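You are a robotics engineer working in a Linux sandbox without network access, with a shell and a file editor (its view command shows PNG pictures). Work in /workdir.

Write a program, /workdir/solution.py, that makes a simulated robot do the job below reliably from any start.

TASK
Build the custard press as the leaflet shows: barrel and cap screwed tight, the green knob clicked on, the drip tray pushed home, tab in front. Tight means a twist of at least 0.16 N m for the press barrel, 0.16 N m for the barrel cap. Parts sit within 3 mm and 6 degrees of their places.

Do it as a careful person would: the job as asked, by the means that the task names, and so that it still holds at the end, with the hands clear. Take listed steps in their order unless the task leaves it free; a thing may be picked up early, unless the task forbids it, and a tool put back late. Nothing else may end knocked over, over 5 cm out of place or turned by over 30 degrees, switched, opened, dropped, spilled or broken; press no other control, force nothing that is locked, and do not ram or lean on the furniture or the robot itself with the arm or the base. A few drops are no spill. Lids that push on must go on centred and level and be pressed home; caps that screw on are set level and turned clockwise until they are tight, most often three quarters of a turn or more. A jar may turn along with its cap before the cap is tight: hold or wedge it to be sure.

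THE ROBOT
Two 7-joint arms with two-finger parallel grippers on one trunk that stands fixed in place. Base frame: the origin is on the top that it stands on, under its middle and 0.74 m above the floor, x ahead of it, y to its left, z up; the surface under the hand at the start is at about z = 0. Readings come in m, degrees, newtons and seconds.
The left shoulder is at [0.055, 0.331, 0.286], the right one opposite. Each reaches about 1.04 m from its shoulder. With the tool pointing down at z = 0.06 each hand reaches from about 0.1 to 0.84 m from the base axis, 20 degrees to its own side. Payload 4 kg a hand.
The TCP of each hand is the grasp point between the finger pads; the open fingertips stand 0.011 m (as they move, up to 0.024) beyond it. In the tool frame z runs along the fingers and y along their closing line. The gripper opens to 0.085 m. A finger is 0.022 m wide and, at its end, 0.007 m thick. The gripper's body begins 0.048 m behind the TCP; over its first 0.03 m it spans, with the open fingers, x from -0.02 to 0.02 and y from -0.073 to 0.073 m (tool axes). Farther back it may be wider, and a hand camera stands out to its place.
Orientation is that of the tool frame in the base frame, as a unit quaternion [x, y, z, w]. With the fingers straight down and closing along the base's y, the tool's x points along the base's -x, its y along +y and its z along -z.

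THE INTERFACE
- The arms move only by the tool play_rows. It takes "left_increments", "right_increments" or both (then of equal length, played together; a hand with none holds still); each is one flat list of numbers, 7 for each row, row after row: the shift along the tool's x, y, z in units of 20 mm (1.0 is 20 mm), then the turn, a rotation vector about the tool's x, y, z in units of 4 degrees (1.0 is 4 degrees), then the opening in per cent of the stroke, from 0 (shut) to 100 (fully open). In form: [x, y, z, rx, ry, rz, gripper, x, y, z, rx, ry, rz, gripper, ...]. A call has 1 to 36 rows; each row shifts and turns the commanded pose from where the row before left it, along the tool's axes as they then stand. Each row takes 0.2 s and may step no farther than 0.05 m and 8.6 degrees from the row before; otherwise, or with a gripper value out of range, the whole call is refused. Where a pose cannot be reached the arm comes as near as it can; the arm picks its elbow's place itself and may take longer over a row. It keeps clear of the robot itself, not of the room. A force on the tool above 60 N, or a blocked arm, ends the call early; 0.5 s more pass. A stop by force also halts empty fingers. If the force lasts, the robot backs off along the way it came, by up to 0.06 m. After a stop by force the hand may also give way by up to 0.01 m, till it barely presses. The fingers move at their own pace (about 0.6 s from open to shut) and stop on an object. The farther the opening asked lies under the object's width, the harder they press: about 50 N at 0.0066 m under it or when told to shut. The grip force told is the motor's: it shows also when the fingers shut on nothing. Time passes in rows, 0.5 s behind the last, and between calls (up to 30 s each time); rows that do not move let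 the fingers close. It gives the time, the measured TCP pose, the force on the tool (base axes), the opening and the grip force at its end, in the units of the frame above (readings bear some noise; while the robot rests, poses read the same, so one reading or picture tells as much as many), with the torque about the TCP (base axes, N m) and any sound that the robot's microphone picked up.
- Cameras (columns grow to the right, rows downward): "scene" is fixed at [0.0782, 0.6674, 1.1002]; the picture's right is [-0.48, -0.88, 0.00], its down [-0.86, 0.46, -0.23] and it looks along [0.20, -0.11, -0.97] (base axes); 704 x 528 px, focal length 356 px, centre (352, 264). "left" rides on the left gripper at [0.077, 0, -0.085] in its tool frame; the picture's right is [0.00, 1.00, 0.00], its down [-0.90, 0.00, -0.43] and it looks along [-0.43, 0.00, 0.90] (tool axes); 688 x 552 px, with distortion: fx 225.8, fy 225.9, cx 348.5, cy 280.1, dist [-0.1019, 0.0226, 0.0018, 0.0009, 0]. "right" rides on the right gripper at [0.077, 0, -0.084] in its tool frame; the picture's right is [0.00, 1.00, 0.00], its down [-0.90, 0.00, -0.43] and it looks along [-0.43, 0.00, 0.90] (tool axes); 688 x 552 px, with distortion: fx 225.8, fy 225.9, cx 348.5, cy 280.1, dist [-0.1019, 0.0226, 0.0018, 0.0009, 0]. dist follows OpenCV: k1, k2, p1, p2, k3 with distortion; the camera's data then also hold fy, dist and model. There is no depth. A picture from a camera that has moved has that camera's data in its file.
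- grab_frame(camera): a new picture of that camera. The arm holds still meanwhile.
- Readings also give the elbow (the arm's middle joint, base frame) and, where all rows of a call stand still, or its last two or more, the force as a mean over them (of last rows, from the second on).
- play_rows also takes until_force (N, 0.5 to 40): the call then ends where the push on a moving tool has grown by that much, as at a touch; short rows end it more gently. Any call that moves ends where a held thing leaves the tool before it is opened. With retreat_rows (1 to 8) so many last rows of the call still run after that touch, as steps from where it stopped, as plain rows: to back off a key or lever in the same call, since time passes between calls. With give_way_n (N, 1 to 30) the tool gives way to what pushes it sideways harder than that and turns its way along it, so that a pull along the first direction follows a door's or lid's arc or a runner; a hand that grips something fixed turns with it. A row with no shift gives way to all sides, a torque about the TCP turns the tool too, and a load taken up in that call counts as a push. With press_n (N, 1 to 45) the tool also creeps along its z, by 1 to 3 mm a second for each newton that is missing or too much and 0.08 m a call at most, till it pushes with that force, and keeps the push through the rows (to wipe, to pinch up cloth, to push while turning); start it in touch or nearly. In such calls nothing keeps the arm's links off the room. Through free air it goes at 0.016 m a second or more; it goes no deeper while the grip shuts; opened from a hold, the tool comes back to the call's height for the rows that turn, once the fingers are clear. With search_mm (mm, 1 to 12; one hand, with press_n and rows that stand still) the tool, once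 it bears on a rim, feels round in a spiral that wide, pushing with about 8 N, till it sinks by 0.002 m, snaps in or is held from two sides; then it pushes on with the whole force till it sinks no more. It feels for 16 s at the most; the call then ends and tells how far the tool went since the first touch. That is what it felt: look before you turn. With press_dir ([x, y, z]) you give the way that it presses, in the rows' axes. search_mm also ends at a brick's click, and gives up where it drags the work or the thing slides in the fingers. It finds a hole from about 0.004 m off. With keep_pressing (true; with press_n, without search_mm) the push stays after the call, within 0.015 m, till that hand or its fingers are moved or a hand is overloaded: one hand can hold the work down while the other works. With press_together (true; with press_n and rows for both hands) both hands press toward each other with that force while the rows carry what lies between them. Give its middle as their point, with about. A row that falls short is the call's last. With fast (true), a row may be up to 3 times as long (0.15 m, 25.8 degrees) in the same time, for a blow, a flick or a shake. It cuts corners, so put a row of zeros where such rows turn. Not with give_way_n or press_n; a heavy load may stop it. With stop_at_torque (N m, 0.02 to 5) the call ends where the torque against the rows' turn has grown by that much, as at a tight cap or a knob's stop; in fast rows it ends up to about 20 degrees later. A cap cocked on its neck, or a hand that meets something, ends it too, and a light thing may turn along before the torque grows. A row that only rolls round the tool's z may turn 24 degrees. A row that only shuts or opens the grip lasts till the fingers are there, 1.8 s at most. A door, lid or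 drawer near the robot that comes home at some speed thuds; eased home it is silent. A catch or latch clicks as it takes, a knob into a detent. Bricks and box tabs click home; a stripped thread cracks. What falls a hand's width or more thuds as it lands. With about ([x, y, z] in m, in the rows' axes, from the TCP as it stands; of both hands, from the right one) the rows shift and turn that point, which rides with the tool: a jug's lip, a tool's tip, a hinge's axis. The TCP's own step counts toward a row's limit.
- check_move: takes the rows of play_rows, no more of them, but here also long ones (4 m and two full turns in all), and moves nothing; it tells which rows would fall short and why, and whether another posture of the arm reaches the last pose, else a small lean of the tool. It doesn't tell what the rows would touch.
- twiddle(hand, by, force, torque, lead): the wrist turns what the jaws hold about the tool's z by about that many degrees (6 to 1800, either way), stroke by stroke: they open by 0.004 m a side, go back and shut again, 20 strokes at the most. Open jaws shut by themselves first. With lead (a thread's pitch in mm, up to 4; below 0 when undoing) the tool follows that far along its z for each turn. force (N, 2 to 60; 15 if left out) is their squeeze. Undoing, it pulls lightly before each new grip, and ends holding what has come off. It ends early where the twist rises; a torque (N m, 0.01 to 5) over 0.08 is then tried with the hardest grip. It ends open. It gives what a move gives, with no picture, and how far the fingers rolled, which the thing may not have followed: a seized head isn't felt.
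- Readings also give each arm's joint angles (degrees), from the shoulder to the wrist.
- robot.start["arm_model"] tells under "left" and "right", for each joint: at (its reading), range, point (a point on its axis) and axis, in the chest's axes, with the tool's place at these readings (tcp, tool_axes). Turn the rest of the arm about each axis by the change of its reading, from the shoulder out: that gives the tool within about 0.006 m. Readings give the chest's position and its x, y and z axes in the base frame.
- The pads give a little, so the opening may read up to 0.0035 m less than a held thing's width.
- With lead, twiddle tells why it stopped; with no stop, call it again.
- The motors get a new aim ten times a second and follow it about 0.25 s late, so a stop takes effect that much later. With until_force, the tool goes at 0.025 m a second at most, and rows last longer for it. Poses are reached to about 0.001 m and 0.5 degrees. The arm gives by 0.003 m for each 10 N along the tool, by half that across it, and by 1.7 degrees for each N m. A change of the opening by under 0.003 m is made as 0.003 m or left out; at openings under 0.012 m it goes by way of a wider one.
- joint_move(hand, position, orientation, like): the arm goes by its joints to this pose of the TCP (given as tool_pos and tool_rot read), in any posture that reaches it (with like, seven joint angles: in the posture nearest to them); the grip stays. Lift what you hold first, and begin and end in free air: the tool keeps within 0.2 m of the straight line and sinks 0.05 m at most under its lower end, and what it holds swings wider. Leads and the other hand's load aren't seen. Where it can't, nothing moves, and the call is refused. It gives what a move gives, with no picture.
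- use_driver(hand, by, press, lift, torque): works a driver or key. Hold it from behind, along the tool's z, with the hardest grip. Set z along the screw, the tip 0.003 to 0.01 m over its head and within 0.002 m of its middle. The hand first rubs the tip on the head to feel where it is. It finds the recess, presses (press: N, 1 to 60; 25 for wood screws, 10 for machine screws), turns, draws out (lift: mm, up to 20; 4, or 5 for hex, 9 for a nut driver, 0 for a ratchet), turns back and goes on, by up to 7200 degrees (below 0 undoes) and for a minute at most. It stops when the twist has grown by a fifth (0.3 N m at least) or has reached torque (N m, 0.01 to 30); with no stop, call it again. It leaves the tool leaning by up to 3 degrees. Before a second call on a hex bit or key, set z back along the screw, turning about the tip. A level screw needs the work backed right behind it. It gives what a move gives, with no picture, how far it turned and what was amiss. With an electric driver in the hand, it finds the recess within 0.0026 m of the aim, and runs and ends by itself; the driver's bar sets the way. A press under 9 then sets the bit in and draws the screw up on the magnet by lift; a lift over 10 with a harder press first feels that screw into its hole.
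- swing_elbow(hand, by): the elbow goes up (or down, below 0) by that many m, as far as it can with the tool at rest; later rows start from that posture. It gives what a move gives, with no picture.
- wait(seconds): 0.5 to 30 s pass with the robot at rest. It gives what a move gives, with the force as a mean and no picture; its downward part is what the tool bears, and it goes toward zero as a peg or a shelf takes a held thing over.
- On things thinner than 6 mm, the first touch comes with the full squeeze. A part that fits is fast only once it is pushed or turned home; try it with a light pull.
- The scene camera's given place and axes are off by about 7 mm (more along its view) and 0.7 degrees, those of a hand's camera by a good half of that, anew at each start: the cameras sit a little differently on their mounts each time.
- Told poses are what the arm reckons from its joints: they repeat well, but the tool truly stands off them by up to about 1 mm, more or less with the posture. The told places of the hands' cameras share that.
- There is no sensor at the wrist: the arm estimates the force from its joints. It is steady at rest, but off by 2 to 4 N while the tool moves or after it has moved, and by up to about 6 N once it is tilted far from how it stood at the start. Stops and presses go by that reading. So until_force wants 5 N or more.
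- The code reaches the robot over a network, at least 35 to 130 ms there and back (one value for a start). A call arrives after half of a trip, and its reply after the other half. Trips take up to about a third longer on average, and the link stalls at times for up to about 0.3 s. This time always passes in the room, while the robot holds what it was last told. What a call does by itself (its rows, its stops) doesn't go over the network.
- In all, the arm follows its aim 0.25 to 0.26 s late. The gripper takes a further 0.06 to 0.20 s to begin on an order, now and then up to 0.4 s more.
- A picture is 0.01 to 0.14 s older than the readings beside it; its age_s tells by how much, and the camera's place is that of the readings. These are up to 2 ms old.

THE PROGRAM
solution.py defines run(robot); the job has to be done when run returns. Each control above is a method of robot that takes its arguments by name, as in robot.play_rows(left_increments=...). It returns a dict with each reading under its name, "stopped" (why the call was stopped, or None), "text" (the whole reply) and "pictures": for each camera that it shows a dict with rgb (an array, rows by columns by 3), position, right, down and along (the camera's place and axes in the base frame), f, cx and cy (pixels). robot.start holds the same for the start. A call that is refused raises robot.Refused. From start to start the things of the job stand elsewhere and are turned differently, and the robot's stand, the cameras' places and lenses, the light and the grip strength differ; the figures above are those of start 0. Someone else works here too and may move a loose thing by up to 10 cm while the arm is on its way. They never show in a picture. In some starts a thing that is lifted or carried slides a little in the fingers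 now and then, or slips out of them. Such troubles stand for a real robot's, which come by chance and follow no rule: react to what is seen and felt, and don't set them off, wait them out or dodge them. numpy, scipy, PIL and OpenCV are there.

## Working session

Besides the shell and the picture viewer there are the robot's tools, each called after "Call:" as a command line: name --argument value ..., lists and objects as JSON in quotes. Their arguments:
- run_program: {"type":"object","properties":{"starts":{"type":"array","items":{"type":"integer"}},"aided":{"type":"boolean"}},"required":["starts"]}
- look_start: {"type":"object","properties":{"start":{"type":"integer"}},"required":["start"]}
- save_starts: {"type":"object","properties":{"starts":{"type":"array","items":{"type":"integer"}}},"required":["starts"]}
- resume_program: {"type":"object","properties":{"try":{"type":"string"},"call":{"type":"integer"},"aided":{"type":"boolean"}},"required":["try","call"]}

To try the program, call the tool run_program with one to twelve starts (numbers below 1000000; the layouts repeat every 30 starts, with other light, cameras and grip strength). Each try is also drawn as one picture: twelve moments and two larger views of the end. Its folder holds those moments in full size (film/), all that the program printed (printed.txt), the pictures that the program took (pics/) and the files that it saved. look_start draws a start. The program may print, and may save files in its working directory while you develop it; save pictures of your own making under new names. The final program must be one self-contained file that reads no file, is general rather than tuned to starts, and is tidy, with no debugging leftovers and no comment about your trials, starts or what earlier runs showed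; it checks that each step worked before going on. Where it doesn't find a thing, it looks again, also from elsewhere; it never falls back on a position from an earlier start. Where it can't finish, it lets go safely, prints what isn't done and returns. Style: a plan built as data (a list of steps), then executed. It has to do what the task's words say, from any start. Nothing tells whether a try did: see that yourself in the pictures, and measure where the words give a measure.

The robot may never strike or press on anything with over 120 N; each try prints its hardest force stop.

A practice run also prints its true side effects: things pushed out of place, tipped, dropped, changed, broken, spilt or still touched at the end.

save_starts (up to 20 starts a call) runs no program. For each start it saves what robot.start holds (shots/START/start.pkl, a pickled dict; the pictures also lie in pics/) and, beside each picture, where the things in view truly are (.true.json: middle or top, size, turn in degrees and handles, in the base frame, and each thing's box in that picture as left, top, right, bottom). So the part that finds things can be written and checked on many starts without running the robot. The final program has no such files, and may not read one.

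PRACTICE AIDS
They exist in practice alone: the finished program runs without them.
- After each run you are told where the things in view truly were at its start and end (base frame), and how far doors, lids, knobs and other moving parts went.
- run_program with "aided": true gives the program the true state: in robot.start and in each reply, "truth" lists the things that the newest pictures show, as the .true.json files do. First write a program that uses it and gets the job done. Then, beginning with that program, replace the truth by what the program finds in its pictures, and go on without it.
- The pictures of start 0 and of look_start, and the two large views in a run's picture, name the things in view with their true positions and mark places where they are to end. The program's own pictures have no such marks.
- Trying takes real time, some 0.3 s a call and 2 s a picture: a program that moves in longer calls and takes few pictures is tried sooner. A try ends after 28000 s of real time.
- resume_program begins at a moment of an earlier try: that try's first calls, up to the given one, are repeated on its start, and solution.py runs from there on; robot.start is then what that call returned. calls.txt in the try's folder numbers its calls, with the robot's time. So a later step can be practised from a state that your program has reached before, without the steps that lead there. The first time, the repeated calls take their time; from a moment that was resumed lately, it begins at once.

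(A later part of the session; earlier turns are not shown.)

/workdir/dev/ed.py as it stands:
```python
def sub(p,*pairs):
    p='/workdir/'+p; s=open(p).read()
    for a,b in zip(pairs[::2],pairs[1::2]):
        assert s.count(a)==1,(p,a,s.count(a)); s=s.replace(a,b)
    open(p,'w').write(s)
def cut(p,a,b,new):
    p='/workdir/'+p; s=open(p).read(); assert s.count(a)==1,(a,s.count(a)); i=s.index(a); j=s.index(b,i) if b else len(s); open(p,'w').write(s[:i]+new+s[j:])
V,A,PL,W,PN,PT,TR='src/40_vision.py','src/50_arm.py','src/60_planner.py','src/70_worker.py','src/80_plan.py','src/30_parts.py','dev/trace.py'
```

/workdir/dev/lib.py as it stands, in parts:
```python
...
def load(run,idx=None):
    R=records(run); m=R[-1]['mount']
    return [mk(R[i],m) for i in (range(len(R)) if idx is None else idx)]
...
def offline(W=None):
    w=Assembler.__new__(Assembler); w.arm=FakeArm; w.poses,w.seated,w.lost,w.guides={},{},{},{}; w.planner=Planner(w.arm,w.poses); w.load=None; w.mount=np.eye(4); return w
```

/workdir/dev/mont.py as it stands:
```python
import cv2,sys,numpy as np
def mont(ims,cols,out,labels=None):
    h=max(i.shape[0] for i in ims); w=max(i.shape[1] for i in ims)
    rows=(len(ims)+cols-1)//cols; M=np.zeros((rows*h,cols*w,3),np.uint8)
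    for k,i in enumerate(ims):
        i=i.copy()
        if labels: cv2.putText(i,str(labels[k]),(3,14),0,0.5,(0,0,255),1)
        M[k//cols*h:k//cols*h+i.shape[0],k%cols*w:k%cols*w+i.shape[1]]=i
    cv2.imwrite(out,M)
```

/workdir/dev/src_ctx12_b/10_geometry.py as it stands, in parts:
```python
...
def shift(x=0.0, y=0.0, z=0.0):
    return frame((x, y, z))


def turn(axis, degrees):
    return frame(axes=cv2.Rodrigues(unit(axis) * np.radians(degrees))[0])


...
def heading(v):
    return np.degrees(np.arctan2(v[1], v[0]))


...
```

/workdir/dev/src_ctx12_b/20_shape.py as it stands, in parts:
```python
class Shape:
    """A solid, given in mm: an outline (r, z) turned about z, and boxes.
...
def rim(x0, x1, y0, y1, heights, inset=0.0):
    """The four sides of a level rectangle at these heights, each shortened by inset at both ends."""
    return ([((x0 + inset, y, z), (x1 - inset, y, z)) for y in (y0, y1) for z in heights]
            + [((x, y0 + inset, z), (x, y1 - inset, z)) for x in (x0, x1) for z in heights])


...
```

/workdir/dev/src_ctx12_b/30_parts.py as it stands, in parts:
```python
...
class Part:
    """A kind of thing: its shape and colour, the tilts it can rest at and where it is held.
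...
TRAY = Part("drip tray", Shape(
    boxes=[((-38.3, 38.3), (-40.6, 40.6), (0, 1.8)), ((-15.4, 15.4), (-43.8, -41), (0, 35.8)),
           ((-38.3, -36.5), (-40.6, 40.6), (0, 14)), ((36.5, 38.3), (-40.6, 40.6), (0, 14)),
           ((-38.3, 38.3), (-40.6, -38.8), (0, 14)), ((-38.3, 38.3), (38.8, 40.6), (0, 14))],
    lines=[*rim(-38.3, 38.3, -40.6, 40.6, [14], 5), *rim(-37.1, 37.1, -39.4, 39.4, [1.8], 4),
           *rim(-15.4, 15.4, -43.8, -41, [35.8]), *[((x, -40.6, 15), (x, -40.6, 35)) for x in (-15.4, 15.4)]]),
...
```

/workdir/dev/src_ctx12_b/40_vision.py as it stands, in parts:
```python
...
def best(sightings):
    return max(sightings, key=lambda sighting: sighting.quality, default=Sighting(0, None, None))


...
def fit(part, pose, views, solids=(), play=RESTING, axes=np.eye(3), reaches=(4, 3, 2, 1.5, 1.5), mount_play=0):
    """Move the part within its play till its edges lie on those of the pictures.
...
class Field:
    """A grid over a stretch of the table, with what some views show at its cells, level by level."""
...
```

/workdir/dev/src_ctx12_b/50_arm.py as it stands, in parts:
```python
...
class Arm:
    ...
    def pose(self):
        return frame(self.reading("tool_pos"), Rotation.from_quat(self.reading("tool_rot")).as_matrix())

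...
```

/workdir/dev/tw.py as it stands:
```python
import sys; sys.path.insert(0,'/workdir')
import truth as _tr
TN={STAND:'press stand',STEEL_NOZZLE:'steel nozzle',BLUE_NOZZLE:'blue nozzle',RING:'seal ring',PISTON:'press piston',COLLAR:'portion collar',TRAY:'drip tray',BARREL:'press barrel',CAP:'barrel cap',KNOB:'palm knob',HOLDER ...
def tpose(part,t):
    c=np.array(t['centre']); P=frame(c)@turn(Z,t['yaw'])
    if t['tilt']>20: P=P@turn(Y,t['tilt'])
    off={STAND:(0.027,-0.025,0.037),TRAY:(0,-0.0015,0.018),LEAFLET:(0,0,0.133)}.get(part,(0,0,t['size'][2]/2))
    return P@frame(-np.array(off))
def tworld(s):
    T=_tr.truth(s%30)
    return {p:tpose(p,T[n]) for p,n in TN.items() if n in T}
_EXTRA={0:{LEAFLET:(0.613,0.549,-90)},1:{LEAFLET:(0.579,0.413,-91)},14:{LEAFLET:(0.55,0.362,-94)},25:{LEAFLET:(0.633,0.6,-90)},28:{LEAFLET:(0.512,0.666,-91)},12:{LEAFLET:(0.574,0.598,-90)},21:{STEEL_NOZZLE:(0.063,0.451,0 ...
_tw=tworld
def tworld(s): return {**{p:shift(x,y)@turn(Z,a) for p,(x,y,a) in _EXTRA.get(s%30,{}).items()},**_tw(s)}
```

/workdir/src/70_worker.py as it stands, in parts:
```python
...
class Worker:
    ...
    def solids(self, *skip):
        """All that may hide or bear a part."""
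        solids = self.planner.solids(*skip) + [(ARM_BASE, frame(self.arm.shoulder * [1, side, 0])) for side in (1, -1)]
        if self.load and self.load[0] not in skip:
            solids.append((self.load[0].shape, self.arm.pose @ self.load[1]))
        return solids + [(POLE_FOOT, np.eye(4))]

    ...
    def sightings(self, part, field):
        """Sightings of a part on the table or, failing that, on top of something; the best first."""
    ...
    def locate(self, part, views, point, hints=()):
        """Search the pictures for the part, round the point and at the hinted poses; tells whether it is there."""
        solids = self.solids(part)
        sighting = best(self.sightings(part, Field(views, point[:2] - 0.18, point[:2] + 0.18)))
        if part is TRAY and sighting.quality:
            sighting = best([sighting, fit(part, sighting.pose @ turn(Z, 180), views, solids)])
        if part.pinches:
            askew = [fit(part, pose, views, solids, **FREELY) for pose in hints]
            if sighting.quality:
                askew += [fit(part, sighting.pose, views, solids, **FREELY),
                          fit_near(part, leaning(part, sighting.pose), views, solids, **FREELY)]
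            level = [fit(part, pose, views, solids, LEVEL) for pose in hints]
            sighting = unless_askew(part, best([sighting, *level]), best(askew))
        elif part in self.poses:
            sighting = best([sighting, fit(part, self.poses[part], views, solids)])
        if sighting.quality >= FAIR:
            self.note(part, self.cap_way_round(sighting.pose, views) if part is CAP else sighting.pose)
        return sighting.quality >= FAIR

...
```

```bash
cd /workdir; cat dev/lib.py; cat dev/t20.py | head -30
```

```text
import sys,pickle,glob,time,os; sys.path.insert(0,'/workdir/dev'); os.environ['OMP_NUM_THREADS']=os.environ['OPENBLAS_NUM_THREADS']='1'
from mont import mont
for f in sorted(glob.glob('/workdir/src/[1-8]*.py')): exec(compile(open(f).read(),f,'exec'))
exec(open('/workdir/dev/tw.py').read())
cv2.setNumThreads(1)
np.set_printoptions(precision=1,suppress=True,linewidth=170)
BYNAME={p.name:p for p in TN}
def records(run):
    out=[]
    with open(f'/workdir/runs/{run}/views.pkl','rb') as f:
        while True:
            try: out.append(pickle.load(f))
            except (EOFError,pickle.UnpicklingError): break
    if norm(out[0]['mount'][:3,3])<0.02:
        Ms=[inv(r['tool'])@camera_pose(r['pic']) for r in out[:14]]; M=Ms[0]@nudge(np.mean([np.r_[(inv(Ms[0])@m)[:3,3],rotation_between(Ms[0],m)] for m in Ms],0))
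        for r in out: r['mount']=M@r['mount']
    return out
def mk(r,mount=None):
    v=View({**r['pic'],'rgb':cv2.imdecode(r['pic']['rgb'],1)},r['tool'],r['width'],r['table'],r['mount'] if mount is None else mount)
    v.poses={BYNAME[n]:T for n,T in r['poses'].items()}; v.load=r['load'] and (BYNAME[r['load'][0]],r['load'][1]); v.n=r['n']; v.seated=r['seated']
    return v
def load(run,idx=None):
    R=records(run); m=R[-1]['mount']
    return [mk(R[i],m) for i in (range(len(R)) if idx is None else idx)]
def ab(T): return '%s tilt %.1f yaw %.0f' % (T[:3, 3] * 1000, angle(T[:3, 2], Z), heading(T[:3, 0]))
PAL=dict(table=(60,90,60),cream=(230,220,150),grey=(170,170,190),paper=(255,255,255),black=(40,40,90),wood=(150,100,50),red=(255,0,0),orange=(255,150,0),green=(0,255,0),blue=(0,80,255))
def labimg(v):
    im=np.zeros(v.rgb.shape,np.uint8); im[v.labels>0]=(120,0,120)
    for n,c in PAL.items(): im[v.labels&BIT[n]>0]=c[::-1]
    im[v.labels==0]=v.rgb[v.labels==0][:,::-1]//2+20
    return im
def overlay(v,items,zoom=1,crop=None,solids=()):
    lo,hi=np.array([0,0]),np.array(v.rgb.shape[1::-1]); U=[np.zeros((0,2))]
    for p,T in items: U.append(v.marks(p.shape,T,[(q.shape,W) for q,W in items if q is not p]+list(solids))[1])
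    U=np.vstack(U)
    if isinstance(crop,tuple): lo,hi=np.array(crop[:2]),np.array(crop[2:])
    elif crop and len(U): lo=np.maximum(U.min(0)-crop,0).astype(int); hi=(U.max(0)+crop).astype(int)
    im=cv2.resize(v.rgb[lo[1]:hi[1],lo[0]:hi[0],::-1],None,fx=zoom,fy=zoom,interpolation=cv2.INTER_CUBIC)
    for u in (U-lo+0.5)*zoom-0.5: cv2.circle(im,tuple(np.round(u).astype(int)),1 if zoom>1 else 0,(255,0,255),-1)
    return im
def known(v): return list(v.poses.items())+([(v.load[0],v.tool@v.load[1])] if v.load else [])
def survey_of(run):
    """(views of the first survey, truth poses)"""
    s=int(run.split('start')[1])
    if os.path.exists(f'/workdir/runs/{run}/views.pkl'):
        R=[]
        with open(f'/workdir/runs/{run}/views.pkl','rb') as f:
            for _ in range(10): R.append(pickle.load(f))
        return [mk(r,inv(R[0]['tool'])@camera_pose(R[0]['pic'])) for r in R],tworld(s)
    V=[]
    for d in pickle.load(open(f'/workdir/runs/{run}/shots.pkl','rb')):
        if d['cam']!='left': continue
        st=d['state']; tool=frame(st['left_tool_pos'],Rotation.from_quat(st['left_tool_rot']).as_matrix()); c=table_colour(d['pic']['rgb'])
        V.append(View(d['pic'],tool,st['left_gripper_width'],c if c is not None else V[-1].table,inv(V[0].tool)@V[0].pose if V else inv(tool)@camera_pose(d['pic'])))
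    return V[:10],tworld(s)
class FakeArm: shoulder=np.array([0.06,0.33,0.286])
def offline(W=None):
    w=Assembler.__new__(Assembler); w.arm=FakeArm; w.poses,w.seated,w.lost,w.guides={},{},{},{}; w.planner=Planner(w.arm,w.poses); w.load=None; w.mount=np.eye(4); return w
exec(open('/workdir/dev/lib.py').read())
for idx in ([16,17],[19,20],[22,23]):
    V=load('041_start120',idx); w=offline(); w.poses.update(V[0].poses); T=shift(0.5031,0.584,0); sol=w.solids(KNOB)
    print('direct fit',fit(KNOB,T,V,sol).quality,'painted',painted(KNOB,T,V,sol),[v.open_to(carry(T,KNOB.paint),sol).mean() for v in V])
    F=Field(V,T[:2,3]-0.18,T[:2,3]+0.18); R=KNOB.resting(0)
    print([ (p[0][:2,3]*1000).round() for p in F.guesses(KNOB,R,sol)])
    i,j=np.round((T[:2,3]-F.ground[0,0,:2])/F.CELL).astype(int)
    print('room',F.room(sol)[i-2:i+3,j]*1000,'match',F.match('green',carry(R,KNOB.paint))[i-2:i+3,j]*100,'fringe',F.match('table',fringe(KNOB,R))[i-2:i+3,j]*100,'table',F.table[i,j])
```

```bash
cd /workdir; cat src/40_vision.py
```

```text
# ----------------------------------------------------------------------------
# Seeing. Solids are pairs of a shape and its pose.
# ----------------------------------------------------------------------------

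# Ranges of log(red / green), log(blue / green) and log(brightness), each less the table's.
COLOURS = {
    "table": ((-0.06, 0.045), (-0.08, 0.04), (-1.3, 0.5)),
    "cream": ((0.12, 0.24), (-0.2, 0.05), (-0.7, 1)),
    "paper": ((0.12, 0.2), (0.02, 0.1), (-0.3, 1)),
    "grey": ((0.035, 0.26), (-0.02, 0.22), (-1.2, 1)),
    "black": ((-0.05, 0.3), (0.0, 0.3), (-4, -0.3)),
    "wood": ((0.25, 0.5), (-0.45, -0.12), (-1.3, 0.4)),
    "red": ((0.6, 4), (-0.36, 0.15), (-2, 1)),
    "orange": ((0.45, 1.6), (-3, -0.3), (-1.5, 1)),
    "green": ((-3, -0.2), (-3, -0.15), (-2, 1)),
    "blue": ((-3, -0.05), (0.3, 3), (-2, 1)),
}
SEEN = 1
BIT = {"any": SEEN, **{name: 2 << i for i, name in enumerate(COLOURS)}}
GLARE = BIT["cream"] | BIT["paper"] | BIT["grey"]
BALL = unit([p for p in itertools.product((-1, 0, 1), repeat=3) if any(p)])

# How far a fit may shift (m) and turn (degrees) a thing, along and about three axes.
RESTING = (0.02, 0.02, 0, 0, 0, 10)
LEVEL = (0.004, 0.004, 0.004, 0, 0, 6)
GRIPPED = (0, 0.001, 0, 0, 0, 0.5)
CREEPING = (0.0002, 0.0002, 0.0002, 0, 0.2, 0.1)
SLIDING = (0.003, 0.0005, 0.003, 0.2, 4, 0.2)
MOUNT_PLAY = (0.004, 0.004, 0.006, 0.5, 0.5, 0.5)
FREELY = {"play": (0.004, 0.004, 0.004, 6, 6, 6), "reaches": (6, 4, 3, 2, 1.5, 1.5)}

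Sighting = namedtuple("Sighting", "quality pose mount")


def best(sightings):
    return max(sightings, key=lambda sighting: sighting.quality, default=Sighting(0, None, None))


def foremost(scored, count):
    """Of pairs of a score and an item, the items with the highest scores."""
    return [item for _, item in sorted(scored, key=lambda pair: -pair[0])[:count]]


def table_colour(rgb):
    """The median of the pale green pixels, or None if there are few."""
    pixels = rgb[::4, ::4].reshape(-1, 3) + 4.0
    red, blue = (np.log(pixels[:, i] / pixels[:, 1]) for i in (0, 2))
    green = (red + blue < -0.13) & (red > -0.35) & (red < -0.03) & (blue > -0.35) & (pixels[:, 1] > 70)
    return np.median(pixels[green], 0) if green.mean() > 0.04 else None


def camera_pose(picture):
    axes = Rotation.from_matrix(np.transpose([picture[key] for key in ("right", "down", "along")]))
    return frame(picture["position"], axes.as_matrix())


class View:
    """One picture of the hand camera: where things fall in it, its colours and its edges."""

    def __init__(self, picture, tool, width, table, mount):
        self.tool, self.width = tool, width
        self.focal, self.centre = np.array([picture["f"], picture["fy"]]), np.array([picture["cx"], picture["cy"]])
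        self.rgb, self.distortion, self.table = picture["rgb"], picture["dist"], table
        self.gain = 150 / table[1]
        self.correct(mount)

    def correct(self, mount):
        """Take the camera to sit at this pose in the tool's frame."""
        self.pose = self.tool @ mount
        self.labels = self.colours() * self.uncovered()

    @property
    def eye(self):
        return self.pose[:3, 3]

    def project(self, points):
        x, y, z = np.moveaxis(carry(inv(self.pose), points), -1, 0)
        x, y = (np.clip(c / np.maximum(z, 1e-4), -4, 4) for c in (x, y))
        k1, k2, p1, p2, k3 = self.distortion
        r2 = x * x + y * y
        scale = 1 + r2 * (k1 + r2 * (k2 + r2 * k3)) + 2 * (p1 * y + p2 * x)
        return np.stack([x * scale + p2 * r2, y * scale + p1 * r2], -1) * self.focal + self.centre

    def shows(self, points):
        """The colour bits at these points; 0 outside the picture and behind the hand."""
        return sample(self.labels, self.project(points))

    def colours(self):
        logs = np.log((cv2.GaussianBlur(np.float32(self.rgb), (0, 0), 0.7) + 4) / np.float32(self.table))
        features = np.dstack([logs[..., 0] - logs[..., 1], logs[..., 2] - logs[..., 1], logs.mean(2)])
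        labels, cross = np.full(features.shape[:2], SEEN, np.uint16), cv2.getStructuringElement(cv2.MORPH_CROSS, (3, 3))
        for name, ranges in COLOURS.items():
            grow = cv2.erode if name == "table" else cv2.dilate
            labels[grow(cv2.inRange(features, *np.transpose(ranges)), cross) > 0] |= BIT[name]
        labels[(self.rgb[..., 0] > 248) & (self.rgb[..., 2] > 200)] |= GLARE
        return labels

    def uncovered(self):
        mask = np.zeros(self.rgb.shape[:2], np.uint8)
        mask[4:-4, 4:-4] = 1
        for x, y, z, radius in np.vstack(hand_spheres(self.width)):
            if x < 0.03 and z > -0.09:
                self.blank(mask, carry(self.tool, [x, y, z] + BALL * (radius * (1.3 if z < -0.03 else 1) + 1.5 * MM)))
        return mask

    def blank(self, layer, points):
        """Clear the layer within the outline of these points."""
        pixels = self.project(points[carry(inv(self.pose), points)[:, 2] > 0.005])
        if len(pixels):
            cv2.fillConvexPoly(layer, cv2.convexHull(np.round(pixels).astype(np.int32)), 0)

    @cached_property
    def grain(self):
        """For each pixel, how clearly an edge runs near it, and the doubled angle of its normal."""
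        red, green, blue = cv2.split(cv2.GaussianBlur(self.rgb * np.float32(self.gain), (0, 0), 0.8))
        tensor = 0
        for layer in ((red + green + blue) / 3, 1.5 * (red - green), 1.5 * (blue - green)):
            gx, gy = (cv2.Sobel(layer, cv2.CV_32F, *order, scale=1 / 8) for order in ((1, 0), (0, 1)))
            tensor = tensor + np.dstack([gx * gx - gy * gy, 2 * gx * gy, gx * gx + gy * gy])
        tensor = cv2.GaussianBlur(tensor, (0, 0), 0.8)
        return np.float16(tensor[..., :2] / (tensor[..., 2:] + 25))

    def agreement(self, pixels, normals):
        """For each set of pixels, how well edges with these normals run through them."""
        doubled = np.c_[normals[:, 0] ** 2 - normals[:, 1] ** 2, 2 * normals[:, 0] * normals[:, 1]]
        return np.tensordot(np.float64(sample(self.grain, pixels)), doubled, 2)

    def open_to(self, points, solids):
        """Which of the points are in the picture and not hidden."""
        keep = self.shows(points) > 0
        for shape, pose in solids:
            keep[keep] = ~shape.hides(carry(inv(pose), points[keep]), carry(inv(pose), self.eye))
        return keep

    def marks(self, shape, pose, solids=(), spacing=3.0):
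        """The shape's visible edge points, their pixels and the edges' normals in the picture."""
        eye = carry(inv(pose), self.eye)
        points, tangents = shape.marks(eye, max(spacing * norm(eye - shape.middle) / self.focal[0], shape.radius / 30))
        keep = self.open_to(carry(pose, points), [(shape, pose), *solids])
        points, ahead = carry(pose, points[keep]), carry(pose, points[keep] + 0.1 * MM * tangents[keep])
        pixels = self.project(points)
        return points, pixels, unit(self.project(ahead) - pixels)[:, ::-1] * [1, -1]

    def edges(self, pixels, normals, reach):
        """How far along each normal the likeliest edge lies (pixels), and how clear it is (0 to 1)."""
        steps = np.arange(-reach - 1, reach + 1.01, 0.25)
        places, along = pixels[:, None] + steps[:, None] * normals[:, None], normals[:, None, ::-1] * [1, -1]
        image = np.float32(self.rgb)
        left, middle, right = (cv2.remap(image, np.float32(places + k * along), None, cv2.INTER_CUBIC)
                               for k in (-1, 0, 1))
        profile = (left + middle + right) / 3
        slope = self.gain * norm(profile[:, 4:] - profile[:, :-4], axis=-1)
        before, here, after = slope[:, :-2], slope[:, 1:-1], slope[:, 2:]
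        merit = np.where((here > before) & (here >= after), here * np.exp(-(steps[3:-3] / reach) ** 2), 0)
        peak = np.arange(len(pixels)), merit.argmax(1)
        fine = 0.125 * (before - after)[peak] / np.minimum((before + after - 2 * here)[peak], -1e-6)
        across = self.gain * norm((left - right)[:, 3:-3][peak], axis=-1) / 2
        clear = np.clip((here[peak] - 1.5 * across - 3) / 10, 0, 1) * (merit[peak] > 0)
        return steps[3:-3][peak[1]] + np.clip(fine, -0.25, 0.25), clear


def sample(layer, pixels):
    cols, rows = (np.clip(pixels[..., i] + 0.5, 0, layer.shape[1 - i] - 1).astype(int) for i in (0, 1))
    return layer[rows, cols]


def levers(points, pulls, pivot):
    """How pixel offsets with these gradients grow with a shift and a turn in the pivot's axes."""
    return np.c_[pulls @ pivot[:3, :3], np.radians(np.cross(points - pivot[:3, 3], pulls) @ pivot[:3, :3])]


def crowded(pixels, normals):
    """Which edge points have another edge running close beside them."""
    apart = pixels[None] - pixels[:, None]
    across = np.abs((apart * normals[:, None]).sum(-1))
    return ((across > 0.7) & (norm(apart, axis=-1) < 3.2) & (np.abs(normals @ normals.T) > 0.93)).any(1)


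def fit(part, pose, views, solids=(), play=RESTING, axes=np.eye(3), reaches=(4, 3, 2, 1.5, 1.5), mount_play=0):
    """Move the part within its play till its edges lie on those of the pictures.

    With mount_play the camera's place on the hand is fitted too.
    """
    spread, state = np.r_[play, np.broadcast_to(mount_play, 6)], np.zeros(12)
    pivot, start = frame(carry(pose, part.shape.middle), axes), pose
    cameras, views = [view.pose for view in views], [copy.copy(view) for view in views]
    for reach in reaches:
        table = [np.zeros((0, 15))]
        for view in views:
            points, pixels, normals = view.marks(part.shape, pose, solids)
            if len(points):
                pulls = np.transpose([((view.project(points + 0.1 * MM * axis) - pixels) * normals).sum(1)
                                      for axis in (X, Y, Z)]) / (0.1 * MM)
                slopes = np.c_[levers(points, pulls, pivot), -levers(points, pulls, view.pose)] * spread
                table.append(np.c_[slopes, *view.edges(pixels, normals, reach), 1 - 0.8 * crowded(pixels, normals)])
        table, step = np.vstack(table), np.zeros(12)
        slopes, (offsets, clear, alone) = table[:, :12], table[:, 12:].T
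        for _ in range(6):
            weighted = slopes.T * clear * alone / (1 + ((offsets - slopes @ step) / (0.3 * reach)) ** 2) ** 2
            step = np.linalg.solve(weighted @ slopes + np.eye(12), weighted @ offsets - state)
        state = state + step
        pose = pivot @ nudge((state * spread)[:6]) @ inv(pivot) @ start
        for view, camera in zip(views, cameras):
            view.pose = camera @ nudge((state * spread)[6:])
    found = (clear * alone) @ np.exp(-(offsets - slopes @ step) ** 2) / (alone.sum() + 8)
    return Sighting(found * painted(part, pose, views, solids) ** 0.5, pose, inv(views[0].tool) @ views[0].pose)


class Tracing:
    """The edges of a shape just as one picture shows them. It stands in for the shape in later fits."""

    def __init__(self, shape, pose, view):
        points, pixels, normals = view.marks(shape, pose, spacing=2)
        offsets, clear = view.edges(pixels, normals, 2.5)
        across, along = (ways @ view.pose[:3, :2].T for ways in (normals, normals[:, ::-1] * [1, -1]))
        points = points + across * (offsets * carry(inv(view.pose), points)[:, 2] / view.focal[0])[:, None]
        self.points, self.tangents = carry(inv(pose), points[clear > 0.4]), along[clear > 0.4] @ pose[:3, :3]
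        self.middle, self.radius = shape.middle, shape.radius

    def marks(self, eye, spacing):
        return self.points, self.tangents

    def hides(self, points, eye):
        return np.zeros(len(points), bool)


def follow_in_hand(part, holds, view, solids):
    """A sighting of a held part that has had these poses in the tool's frame and may have slid since."""
    def sight(start, play, reaches):
        return fit(part, view.tool @ start, [view], solids, play, view.tool[:3, :3], reaches)

    stayed = best(sight(held, CREEPING, (2.5, 1.5, 1.5)) for held in holds)
    if stayed.quality > 0.7 or not len(part.shape.points):
        return stayed
    points, tangents = (carry(holds[-1], part.shape.points + k * part.shape.tangents)[::2] for k in (0, 0.1 * MM))
    shifts = MM * np.array([(x, 0, z) for x in np.arange(-8.4, 8.5, 0.7) for z in np.arange(-7, 11, 0.7)])
    starts = []
    for pitch in np.arange(-24, 25, 1.5):
        swivel = shift(z=0.012) @ turn(Y, pitch) @ shift(z=-0.012)
        here, ahead = (view.project(carry(view.tool @ swivel, p)) for p in (points, tangents))
        pixels = view.project(carry(view.tool, carry(swivel, points) + shifts[:, None]))
        scores = view.agreement(pixels, unit(ahead - here)[:, ::-1] * [1, -1]) / len(points)
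        scores -= 0.002 * abs(pitch) + 5 * norm(shifts, axis=1)
        starts.append((scores.max(), frame(shifts[scores.argmax()]) @ swivel @ holds[-1]))
    slid = best(sight(start, SLIDING, (3, 2, 1.5, 1.5)) for start in foremost(starts, 4))
    return slid if slid.quality > max(0.42, stayed.quality + 0.22) else stayed


def painted(part, pose, views, solids):
    """The share of the part, as far as it is in sight, that has its colour."""
    points = carry(pose, part.paint)
    labels = np.concatenate([view.shows(points[view.open_to(points, solids)]) for view in views])
    return (labels & BIT[part.colour] > 0).sum() / (len(labels) + 1)


def fit_near(part, poses, views, solids=(), **options):
    """The best fit from those of the poses, or of small level shifts of them, whose edges agree best."""
    span = max(13.5, 80 * part.shape.radius)
    shifts = np.array(list(itertools.product(np.arange(-span, span + 1, 1.5) * MM, repeat=2)))
    starts = []
    for pose in poses:
        total = np.zeros(len(shifts))
        for view in views:
            points, pixels, normals = view.marks(part.shape, pose, solids, spacing=5)
            moves = np.array([view.project(points + MM * axis) - pixels for axis in (X, Y)]) / MM
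            total += view.agreement(pixels + np.tensordot(shifts, moves, 1), normals)
        starts.append((total.max(), shift(*shifts[total.argmax()]) @ pose))
    return best(fit(part, start, views, solids, **options) for start in foremost(starts, 3))


def leaning(part, pose):
    """The pose tilted in various ways, with the part's lowest point as high as it was."""
    middle, floor = frame(carry(pose, part.shape.middle)), carry(pose, part.shape.skin)[:, 2].min()
    for way, tilt in itertools.product(range(0, 360, 30), (8, 16, 25)):
        tilted = middle @ turn(toward(way), tilt) @ inv(middle) @ pose
        yield shift(z=floor - carry(tilted, part.shape.skin)[:, 2].min()) @ tilted


def supported(part, pose, solids):
    """Whether the table or a flat top of one of the solids is right under the part."""
    points = carry(pose, part.shape.skin)
    lowest = points[points[:, 2] < points[:, 2].min() + 2 * MM]
    gaps = [shape.distance(carry(inv(place), lowest)).min() for shape, place in solids if len(shape.boxes)]
    return lowest[0, 2] < 0.005 or any(abs(gap) < 0.004 for gap in gaps)


def overlaps(part, pose, solids):
    """Whether the part would reach well into one of the solids."""
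    points = carry(pose, part.shape.skin)
    return any(shape.distance(carry(inv(place), points)).min() < -3 * MM for shape, place in solids)


def fringe(part, pose):
    """Points on the table a little outside the part's footprint."""
    if part is LEAFLET:
        return carry(pose, LEAFLET_FRONT)
    points = carry(pose, part.shape.skin)
    ways = np.array([toward(a) for a in range(5, 360, 20)])
    corners = (points[(points @ ways.T).argmax(0)] + 0.012 * ways) * [1, 1, 0]
    return np.vstack([corners, (corners + np.roll(corners, 1, 0)) / 2])


class Field:
    """A grid over a stretch of the table, with what some views show at its cells, level by level."""

    CELL, LEVEL, MARGIN = 0.004, 0.008, 60

    def __init__(self, views, low, high):
        self.views = views
        xs, ys = (np.arange(a, b, self.CELL) for a, b in zip(low, high))
        self.ground = np.stack(np.meshgrid(xs, ys, [0.0], indexing="ij"), -1)[:, :, 0]
        self.labels, self.shares = {}, {}

    def at(self, level):
        if level not in self.labels:
            self.labels[level] = np.array([view.shows(self.ground + level * self.LEVEL * Z) for view in self.views])
        return self.labels[level]

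    @cached_property
    def table(self):
        """The cells within the outline of the table."""
        green = np.uint8((self.at(0) & BIT["table"]).any(0))
        mask, cells = np.zeros_like(green), cv2.findNonZero(cv2.morphologyEx(green, cv2.MORPH_OPEN, np.ones((7, 7))))
        return (mask if cells is None else cv2.fillConvexPoly(mask, cv2.convexHull(cells), 1)) > 0

    def share(self, colour, level):
        """How well the views agree on this colour; for the table, one view that shows it is enough."""
        if (colour, level) not in self.shares:
            hits = (self.at(level) & BIT[colour] > 0).sum(0)
            share = hits > 0 if colour == "table" else (hits / ((self.at(level) > 0).sum(0) + 0.2)) ** 2
            self.shares[colour, level] = np.pad(np.uint8(255 * share), self.MARGIN)
        return self.shares[colour, level]

    def match(self, colour, points):
        """For each cell, how well the points have this colour if their origin stands there."""
        total = np.zeros(self.ground.shape[:2], np.uint16)
        for i, j, level in np.round(points / [self.CELL, self.CELL, self.LEVEL]).astype(int):
            i, j = (min(max(k + self.MARGIN, 0), 2 * self.MARGIN) for k in (i, j))
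            total += self.share(colour, level)[i:i + total.shape[0], j:j + total.shape[1]]
        return total / np.float32(255 * len(points))

    def room(self, solids):
        """For each cell, how far it lies from the footprints of the solids."""
        free = np.ones(self.ground.shape[:2], np.uint8)
        for shape, pose in solids:
            points = carry(pose, shape.skin)
            cells = (points[points[:, 2] < 0.05] - self.ground[0, 0])[:, 1::-1] / self.CELL
            if len(cells):
                cv2.fillConvexPoly(free, cv2.convexHull(np.round(cells).astype(np.int32)), 0)
        return cv2.distanceTransform(free, cv2.DIST_L2, 5) * self.CELL

    def guesses(self, part, rest, solids):
        """For each likely place of a part that rests like this, the poses that suit its colour there."""
        steps = 1 if part.round and abs(rest[2, 2]) > 0.99 else int(min(90, part.shape.radius * 800))
        poses = [turn(Z, yaw) @ rest for yaw in np.linspace(0, 360, steps, False)]
        scores = np.array([self.match(part.colour, carry(pose, part.paint))
                           * (0.1 + self.match("table", fringe(part, pose)) ** 2) for pose in poses], np.float16)
        inland = cv2.erode(np.uint8(self.table), np.ones((7, 7))) > 0
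        peaks = np.float32(scores.max(0) * np.where(inland | (part is LEAFLET), 1, 0.2))
        size = int(0.6 * part.shape.radius / self.CELL) * 2 + 1
        tops = (peaks == cv2.dilate(peaks, np.ones((size, size)))) & (peaks > 0.015)
        if carry(rest, part.shape.skin)[:, 2].min() < 0.005:
            tops &= self.room(solids) > min(0.25 * part.shape.radius, 0.016)
        spots = []
        for spot in self.ground[tops][np.argsort(-peaks[tops])][:30]:
            near = norm(self.ground - spot, axis=-1) < 0.3 * part.shape.radius
            cells, local = self.ground[near], scores[:, near]
            places = [frame(cells[row.argmax()]) @ pose for pose, row in zip(poses, local)
                      if row.max() >= 0.7 * local.max()]
            if supported(part, places[0], solids) and all(norm(spot - other) > 0.01 for other in spots):
                spots.append(spot)
                yield places

    def best_views(self, part, pose, solids, count=3):
        """The views that show most of the part, and largest."""
        points = carry(pose, part.paint)
        merits = [view.open_to(points, solids).mean() ** 2 / norm(view.eye - points.mean(0)) for view in self.views]
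        return foremost([pair for pair in zip(merits, self.views) if pair[0] > 0.3 * max(merits)], count)

    def search(self, part, rest, solids, count=7):
        """Sightings of a part that rests like this."""
        return [fit_near(part, poses, views, solids)
                for poses in itertools.islice(self.guesses(part, rest, solids), count)
                if (views := self.best_views(part, poses[0], solids))]


class Clutter:
    """Whatever stands on the table beside the known solids, and all that lies beyond its edge."""

    TOPS = np.array([12, 24, 36, 50, 66, 85, 110, 140, 180, 230, 290]) * MM
    MARGIN = 0.008

    def __init__(self, field, solids):
        self.corner, layers = field.ground[0, 0, :2], []
        for view in field.views:
            known = np.ones(view.labels.shape, np.uint8)
            for shape, pose in solids:
                view.blank(known, carry(pose, shape.skin))
            layers.append(view.labels * (cv2.erode(known, np.ones((7, 7))) | (view.labels & BIT["table"] > 0)))
        standing, distances = field.table.copy(), []
        for bottom in np.r_[0.002, self.TOPS[:-1]]:
            points = field.ground[standing] + bottom * Z
            labels = np.array([sample(layer, view.project(points)) for view, layer in zip(field.views, layers)])
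            standing[standing] = ~(labels & BIT["table"]).any(0) & ((labels > 0).sum(0) >= 2)
            standing = cv2.morphologyEx(np.uint8(standing), cv2.MORPH_OPEN, np.ones((3, 3))) > 0
            taken = standing | ~field.table & (bottom < 0.03)
            distances.append(np.minimum(cv2.distanceTransform(np.uint8(~taken), cv2.DIST_L2, 5), 100) * field.CELL)
        self.distances = np.dstack(distances)

    def depth(self, centres, radii):
        """How deep each set of spheres comes into the clutter's margin."""
        level = sample(self.distances, (centres[..., :2] - self.corner)[..., ::-1] / Field.CELL)
        gaps = np.hypot(level, np.maximum(centres[..., 2:] - self.TOPS, 0)).min(-1)
        return np.maximum(radii + self.MARGIN - gaps, 0).max(-1)
```

```bash
cd /workdir; python - <<'E'
exec(open('dev/ed.py').read())
sub(W,'''            sighting = best([sighting, fit(part, sighting.pose @ turn(Z, 180), views, solids)])
''','''            turned = [sighting.pose @ turn(Z, yaw) for yaw in (90, 180, 270)]
            sighting = best([sighting, *(fit(part, pose, views, solids) for pose in turned)])
''')
E
cat > dev/t22.py <<'E'
exec(open('/workdir/dev/lib.py').read())
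for run in sys.argv[1:]:
    L=open(f'/workdir/runs/{run}/log.txt').read()
    for p,x,y,yaw in re.findall(r'\[\d+ p(\d+) [^\]]*\] +locate drip tray -> True \[ *([-\d.]+) +([-\d.]+)[^\]]*\] tilt [\d.]+ yaw (-?\d+)',L)[:3]:
        p=int(p); V=load(run,[p-2,p-1]); w=offline(); w.poses.update(V[1].poses); pt=np.array([float(x),float(y),18])/1000
        sol=w.solids(TRAY); s=best(w.sightings(TRAY,Field(V,pt[:2]-0.18,pt[:2]+0.18)))
        if not s.quality: print(run,p,'none'); continue
        qs=[s.quality]+[fit(TRAY,s.pose@turn(Z,a),V,sol).quality for a in (90,180,270)]
        ok=w.locate(TRAY,V,pt); new=heading(w.poses[TRAY][:3,0])
        print(run,p,np.round(qs,2).tolist(),'old',yaw,'new %.0f'%new,'CHANGED' if abs((new-float(yaw)+180)%360-180)>5 else '',flush=True)
E
ls -d runs/045_* runs/042_* runs/038_* | sed 's/runs\///' | xargs -n 6 -P 2 python dev/t22.py 2>&1 | sort | awk '{print}' | cut -c1-100
```

```text
038_start100 60 [0.74, 0.5, 0.63, 0.51] old -113 new -113 
038_start100 67 [0.72, 0.48, 0.58, 0.53] old -150 new -150 
038_start100 72 [0.73, 0.49, 0.66, 0.53] old -150 new -150 
038_start101 30 [0.69, 0.44, 0.56, 0.42] old -122 new -121 
038_start102 48 [0.62, 0.42, 0.52, 0.44] old -95 new -95 
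038_start102 52 [0.74, 0.46, 0.61, 0.5] old -95 new -95 
038_start103 38 [0.69, 0.53, 0.62, 0.5] old -138 new -138 
038_start103 44 [0.69, 0.47, 0.56, 0.42] old -137 new -137 
038_start103 50 [0.7, 0.47, 0.55, 0.42] old -135 new -135 
038_start105 33 [0.48, 0.3, 0.33, 0.36] old 76 new -142 CHANGED
038_start105 41 [0.74, 0.41, 0.6, 0.45] old -142 new -142 
038_start107 36 [0.69, 0.43, 0.56, 0.46] old -147 new -147 
038_start113 48 [0.74, 0.57, 0.64, 0.5] old -140 new -140 
038_start114 41 [0.74, 0.55, 0.7, 0.52] old -126 new -126 
038_start114 47 [0.75, 0.52, 0.56, 0.47] old -122 new -122 
038_start117 48 [0.71, 0.49, 0.53, 0.55] old -160 new -160 
038_start90 48 [0.82, 0.63, 0.68, 0.62] old 114 new 114 
038_start95 25 [0.79, 0.43, 0.65, 0.47] old -139 new -139 
038_start96 48 [0.79, 0.53, 0.62, 0.49] old -116 new -116 
042_start123 18 [0.73, 0.55, 0.63, 0.56] old -56 new -57 
042_start148 16 [0.68, 0.52, 0.6, 0.41] old -87 new -87 
042_start149 16 [0.69, 0.56, 0.61, 0.49] old -141 new -141 
042_start149 23 [0.76, 0.49, 0.6, 0.57] old 120 new 120 
042_start60 18 [0.71, 0.58, 0.59, 0.59] old 114 new 114 
042_start60 25 [0.75, 0.49, 0.63, 0.46] old -0 new -0 
042_start60 27 [0.7, 0.39, 0.67, 0.41] old 178 new -2 CHANGED
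042_start61 16 [0.75, 0.56, 0.64, 0.57] old -95 new -95 
042_start61 23 [0.82, 0.4, 0.68, 0.44] old -1 new -1 
042_start65 16 [0.61, 0.44, 0.49, 0.43] old -139 new -139 
042_start67 16 [0.72, 0.46, 0.61, 0.49] old -91 new -91 
042_start67 23 [0.82, 0.56, 0.65, 0.49] old 150 new 150 
042_start70 16 [0.75, 0.6, 0.68, 0.56] old -113 new -113 
042_start70 18 [0.77, 0.49, 0.69, 0.49] old -113 new -113 
042_start70 23 [0.76, 0.51, 0.71, 0.47] old -113 new -113 
042_start76 16 [0.75, 0.51, 0.64, 0.45] old -126 new -126 
042_start80 16 [0.71, 0.55, 0.66, 0.56] old -108 new -108 
042_start80 23 [0.74, 0.43, 0.61, 0.48] old 180 new 180 
042_start80 25 [0.45, 0.38, 0.61, 0.41] old -161 new 19 CHANGED
042_start82 18 [0.58, 0.5, 0.5, 0.49] old -154 new -154 
042_start87 18 [0.77, 0.49, 0.65, 0.53] old -160 new -160 
045_start173 16 [0.7, 0.48, 0.57, 0.47] old 130 new -140 CHANGED
045_start173 20 [0.67, 0.48, 0.56, 0.45] old -141 new -140 
045_start180 16 [0.8, 0.44, 0.65, 0.5] old 114 new 114 
045_start181 16 [0.73, 0.57, 0.67, 0.58] old -95 new -95 
045_start181 23 [0.72, 0.34, 0.59, 0.37] old 0 new 0 
045_start182 16 [0.83, 0.58, 0.69, 0.54] old -31 new -31 
045_start183 18 [0.72, 0.56, 0.62, 0.55] old -57 new -56 
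045_start184 16 [0.78, 0.47, 0.65, 0.43] old 124 new 124 
045_start186 16 [0.66, 0.55, 0.65, 0.52] old -116 new -116 
045_start188 16 [0.7, 0.49, 0.63, 0.48] old -87 new -87 
045_start188 19 [0.63, 0.46, 0.59, 0.53] old -86 new -86 
045_start188 26 [0.76, 0.47, 0.61, 0.57] old 180 new 180 
045_start189 16 [0.75, 0.46, 0.69, 0.5] old -139 new -139 
045_start191 16 [0.75, 0.53, 0.64, 0.56] old -121 new -121 
045_start194 18 [0.72, 0.55, 0.65, 0.5] old -111 new -111 
045_start194 25 [0.79, 0.56, 0.63, 0.56] old 150 new 150 
045_start194 30 [0.69, 0.42, 0.52, 0.46] old 147 new 147 
045_start196 16 [0.74, 0.59, 0.65, 0.51] old -128 new -126 
```

```bash
cd /workdir; sed -n 1,115p src/20_shape.py; cat > dev/t22.py <<'E'
exec(open('/workdir/dev/lib.py').read())
TAB=Part('tab',Shape(boxes=[((-15.4, 15.4), (-43.8, -41), (0, 35.8))],lines=[*rim(-15.4, 15.4, -43.8, -41, [35.8]), *[((x, -40.6, 15), (x, -40.6, 35)) for x in (-15.4, 15.4)]]),'any')
for run in sys.argv[1:]:
    L=open(f'/workdir/runs/{run}/log.txt').read()
    for p,x,y,yaw in re.findall(r'\[\d+ p(\d+) [^\]]*\] +locate drip tray -> True \[ *([-\d.]+) +([-\d.]+)[^\]]*\] tilt [\d.]+ yaw (-?\d+)',L)[:3]:
        p=int(p); V=load(run,[p-2,p-1]); w=offline(); w.poses.update(V[1].poses); pt=np.array([float(x),float(y),18])/1000
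        sol=w.solids(TRAY); s=fit(TRAY,shift(*pt[:2])@turn(Z,float(yaw)),V,sol)
        F=[s]+[fit(TRAY,s.pose@turn(Z,a),V,sol) for a in (90,180,270)]
        tq=[fit(TAB,f.pose,V,sol,np.zeros(6),reaches=[1.5]).quality for f in F]
        print(run[4:],p,' '.join('%2.0f'%(100*f.quality) for f in F),'|',' '.join('%2.0f'%(100*q) for q in tq),flush=True)
E
ls -d runs/045_* runs/042_* runs/038_* | sed 's/runs\///' | xargs -n 6 -P 2 python dev/t22.py 2>&1 | sort | sed 's/start//' | paste - - 
```

```text
class Shape:
    """A solid, given in mm: an outline (r, z) turned about z, and boxes.

    Upright bores (x, y, r, floor) and cuts (a point and the outward normal) take away from the boxes.
    Its marks are the edges that a picture shows: circles (x, y, r, z), lines (two points)
    and the flanks of turned surfaces (two outline points).
    """

    GRID = 0.25 * MM

    def __init__(self, outline=(), boxes=(), bores=(), cuts=(), circles=(), lines=(), flanks=()):
        self.outline = np.reshape(outline, (-1, 2)) * MM
        self.boxes = np.reshape(boxes, (-1, 3, 2)) * MM
        self.bores = np.reshape(bores, (-1, 4)) * MM
        self.cuts = np.reshape(cuts, (-1, 2, 3)) * MM
        self.circles = np.reshape(circles, (-1, 4)) * MM
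        self.lines = np.reshape(lines, (-1, 2, 3)) * MM
        self.flanks = np.reshape(flanks, (-1, 2, 2)) * MM

    @cached_property
    def section(self):
        """Signed distances to the outline, on a grid over r and z."""
        low = self.outline[:, 1].min() - 0.02
        size = ((self.outline.max(0) - [0, low] + 0.02) / self.GRID).astype(int)
        mask = np.zeros(size[::-1], np.uint8)
        corners = (self.outline - [0, low]) / self.GRID
        cv2.fillPoly(mask, [np.round(corners).astype(np.int32)], 1)
        outer, inner = (cv2.distanceTransform(m, cv2.DIST_L2, 5) for m in (1 - mask, mask))
        return low, np.where(mask, 1 - inner, outer) * self.GRID

    @cached_property
    def skin(self):
        """Points spread over the surface."""
        points = [np.zeros((0, 3))]
        for a, b in zip(self.outline, np.roll(self.outline, -1, 0)):
            for radius, z in np.linspace(a, b, int(norm(b - a) / 0.007) + 1, False):
                turns = np.linspace(0, 2 * np.pi, 4 * int(radius / 0.005) + 4, False)
                points.append(np.c_[radius * np.cos(turns), radius * np.sin(turns), z + 0 * turns])
        for box in self.boxes:
            step = max(0.01, np.ptp(box, axis=1).max() / 12)
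            points.append(list(itertools.product(*(np.linspace(lo, hi, int((hi - lo) / step) + 2) for lo, hi in box))))
        points = np.vstack(points)
        return points[np.abs(self.distance(points)) < 0.6 * MM]

    @cached_property
    def middle(self):
        return (self.skin.min(0) + self.skin.max(0)) / 2

    @cached_property
    def radius(self):
        return norm(self.skin - self.middle, axis=1).max()

    def distance(self, points):
        """How far points lie outside the solid (below 0: inside)."""
        x, y, z = np.moveaxis(points, -1, 0)
        gap = np.full(x.shape, np.inf)
        for box in self.boxes:
            dx, dy, dz = (np.maximum(lo - c, c - hi) for c, (lo, hi) in zip((x, y, z), box))
            out = np.sqrt(np.maximum(dx, 0) ** 2 + np.maximum(dy, 0) ** 2 + np.maximum(dz, 0) ** 2)
            gap = np.minimum(gap, out + np.minimum(np.maximum(np.maximum(dx, dy), dz), 0))
        for bx, by, radius, floor in self.bores:
            gap = np.maximum(gap, np.minimum(radius - np.hypot(x - bx, y - by), z - floor))
        for point, normal in self.cuts:
            gap = np.maximum(gap, (points - point) @ unit(normal))
        if len(self.outline):
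            low, table = self.section
            row, col = (z - low) / self.GRID, np.hypot(x, y) / self.GRID
            i, j = np.clip(row, 0, table.shape[0] - 1), np.minimum(col, table.shape[1] - 1)
            near = table[(i + 0.5).astype(int), (j + 0.5).astype(int)]
            gap = np.minimum(gap, near + np.hypot(row - i, col - j) * self.GRID)
        return gap

    def hides(self, points, eye):
        """Which of the points this solid hides from the eye."""
        rays = unit(eye - points)
        along = ((self.middle - points) * rays).sum(1)
        chord = np.sqrt(np.maximum(self.radius ** 2 - norm(self.middle - points, axis=1) ** 2 + along ** 2, 0))
        run, end = np.maximum(along - chord, 0.8 * MM), np.minimum(along + chord, norm(eye - points, axis=1))
        hidden = np.zeros(len(points), bool)
        while len(live := np.flatnonzero((run < end) & ~hidden)):
            gap = self.distance(points[live, None] + rays[live, None] * (run[live, None] + [0, MM, 2 * MM])[..., None])
            hidden[live] = gap.min(1) < -0.15 * MM
            run[live] += 2 * MM + np.maximum(gap[:, 2], MM)
        return hidden

    def marks(self, eye, spacing):
        """Points on the edges as seen from the eye, and the edges' directions there."""
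        points, tangents = [], []
        for x, y, radius, z in self.circles:
            a = np.linspace(0, 2 * np.pi, max(10, int(2 * np.pi * radius / spacing)), False)
            points.append(np.c_[x + radius * np.cos(a), y + radius * np.sin(a), z + 0 * a])
            tangents.append(np.c_[-np.sin(a), np.cos(a), 0 * a])
        lines = list(self.lines)
        for (r0, z0), (r1, z1) in self.flanks:
            cosine = (r0 + (r1 - r0) * (eye[2] - z0) / (z1 - z0)) / max(norm(eye[:2]), MM)
            for side in (-1, 1) if abs(cosine) < 0.97 else ():
                out = toward(heading(eye) + side * np.degrees(np.arccos(cosine)))
                lines.append((out * r0 + Z * z0, out * r1 + Z * z1))
        for a, b in lines:
            count = max(1, int(norm(b - a) / spacing))
            points.append(a + np.outer((np.arange(count) + 0.5) / count, b - a))
            tangents.append(np.tile(unit(b - a), (count, 1)))
        return np.vstack(points), np.vstack(tangents)


def rim(x0, x1, y0, y1, heights, inset=0.0):
    """The four sides of a level rectangle at these heights, each shortened by inset at both ends."""
    return ([((x0 + inset, y, z), (x1 - inset, y, z)) for y in (y0, y1) for z in heights]
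            + [((x, y0 + inset, z), (x, y1 - inset, z)) for x in (x0, x1) for z in heights])


def rings(*corners):
    return [(0, 0, r, z) for r, z in corners]
100 60 74 50 63 51 | 51  9  9 11	100 67 72 48 58 52 | 60  3 17 19
100 72 73 49 66 54 | 35  1 29  1	101 30 69 44 56 42 | 54  6  1 19
102 48 61 42 52 44 | 58  1 10 36	102 52 73 46 61 49 | 70  1  3 36
103 38 70 53 62 50 | 30 11 23 14	103 44 69 47 56 42 | 42  7  5  3
103 50 70 44 55 44 | 46  7  1  1	105 33  6  6  5  8 |  0  0  0  0
105 41 67 41 53 45 | 53  8  0 22	107 36 69 43 56 46 | 44  5  1 11
113 48 74 57 64 50 | 39 25 16 11	114 41 74 55 70 52 | 37 20 40 15
114 47 75 52 56 47 | 68  3  8  1	117 48 71 50 53 55 | 71  1  2 27
123 18 73 55 63 56 | 37 43  8 13	148 16 68 52 60 41 | 41 17 30 37
149 16 69 55 61 49 | 43 15 19 11	149 23 76 49 57 57 | 57  1 21 30
173 16 53 52 46 42 | 24 32  0  0	173 20 67 47 56 45 | 57 31  2 27
180 16 80 45 65 50 | 71 20  1 17	181 16 73 57 67 58 | 61 24 39 24
181 23 72 34 59 37 | 63  4 15  3	182 16 83 58 69 54 | 73  6  0 25
183 18 72 56 62 55 | 41 42  5 21	184 16 78 47 64 43 | 63  3  2  4
186 16 66 55 65 52 | 36 21 49 16	188 16 70 49 63 48 | 58  8 22  3
188 19 63 46 59 53 | 43  3  3  4	188 26 76 48 61 56 | 45 10  7 21
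189 16 75 46 69 50 | 75  0 45 14	191 16 75 53 64 56 | 63  2 20 35
194 18 72 55 65 49 | 66 11 32 20	194 25 79 56 63 56 | 61  1 19  6
194 30 69 44 51 46 | 66  2  1  4	196 16 56 59 50 50 | 28 23 14 18
60 18 74 50 59 58 | 64  5  0 10	60 25 76 49 63 46 | 62 15 37  1
60 27 61 37 50 36 |  2  3 23  2	61 16 75 56 64 57 | 51 23 27 25
61 23 83 40 68 44 | 67  4 25  2	65 16 61 44 49 43 | 75  1  1  1
67 16 72 46 61 49 | 54 11  3 40	67 23 82 56 65 49 | 65  1 13 15
70 16 75 59 68 56 | 68 13 27 21	70 18 77 49 69 49 | 55  6  7  5
70 23 76 51 71 47 | 43  2  4  5	76 16 75 51 64 45 | 36 19 15 29
80 16 71 55 66 57 | 46  7 37 26	80 23 74 41 61 48 | 43  4  2  9
80 25 74 42 61 47 | 56  7  1 11	82 18 58 50 51 49 | 46 38 21 18
87 18 77 49 65 53 | 63  1  2 11	90 48 82 63 68 62 | 76 37  1 13
95 25 79 43 65 47 | 61 18  1 28	96 48 78 53 62 48 | 47  8  1  0
```

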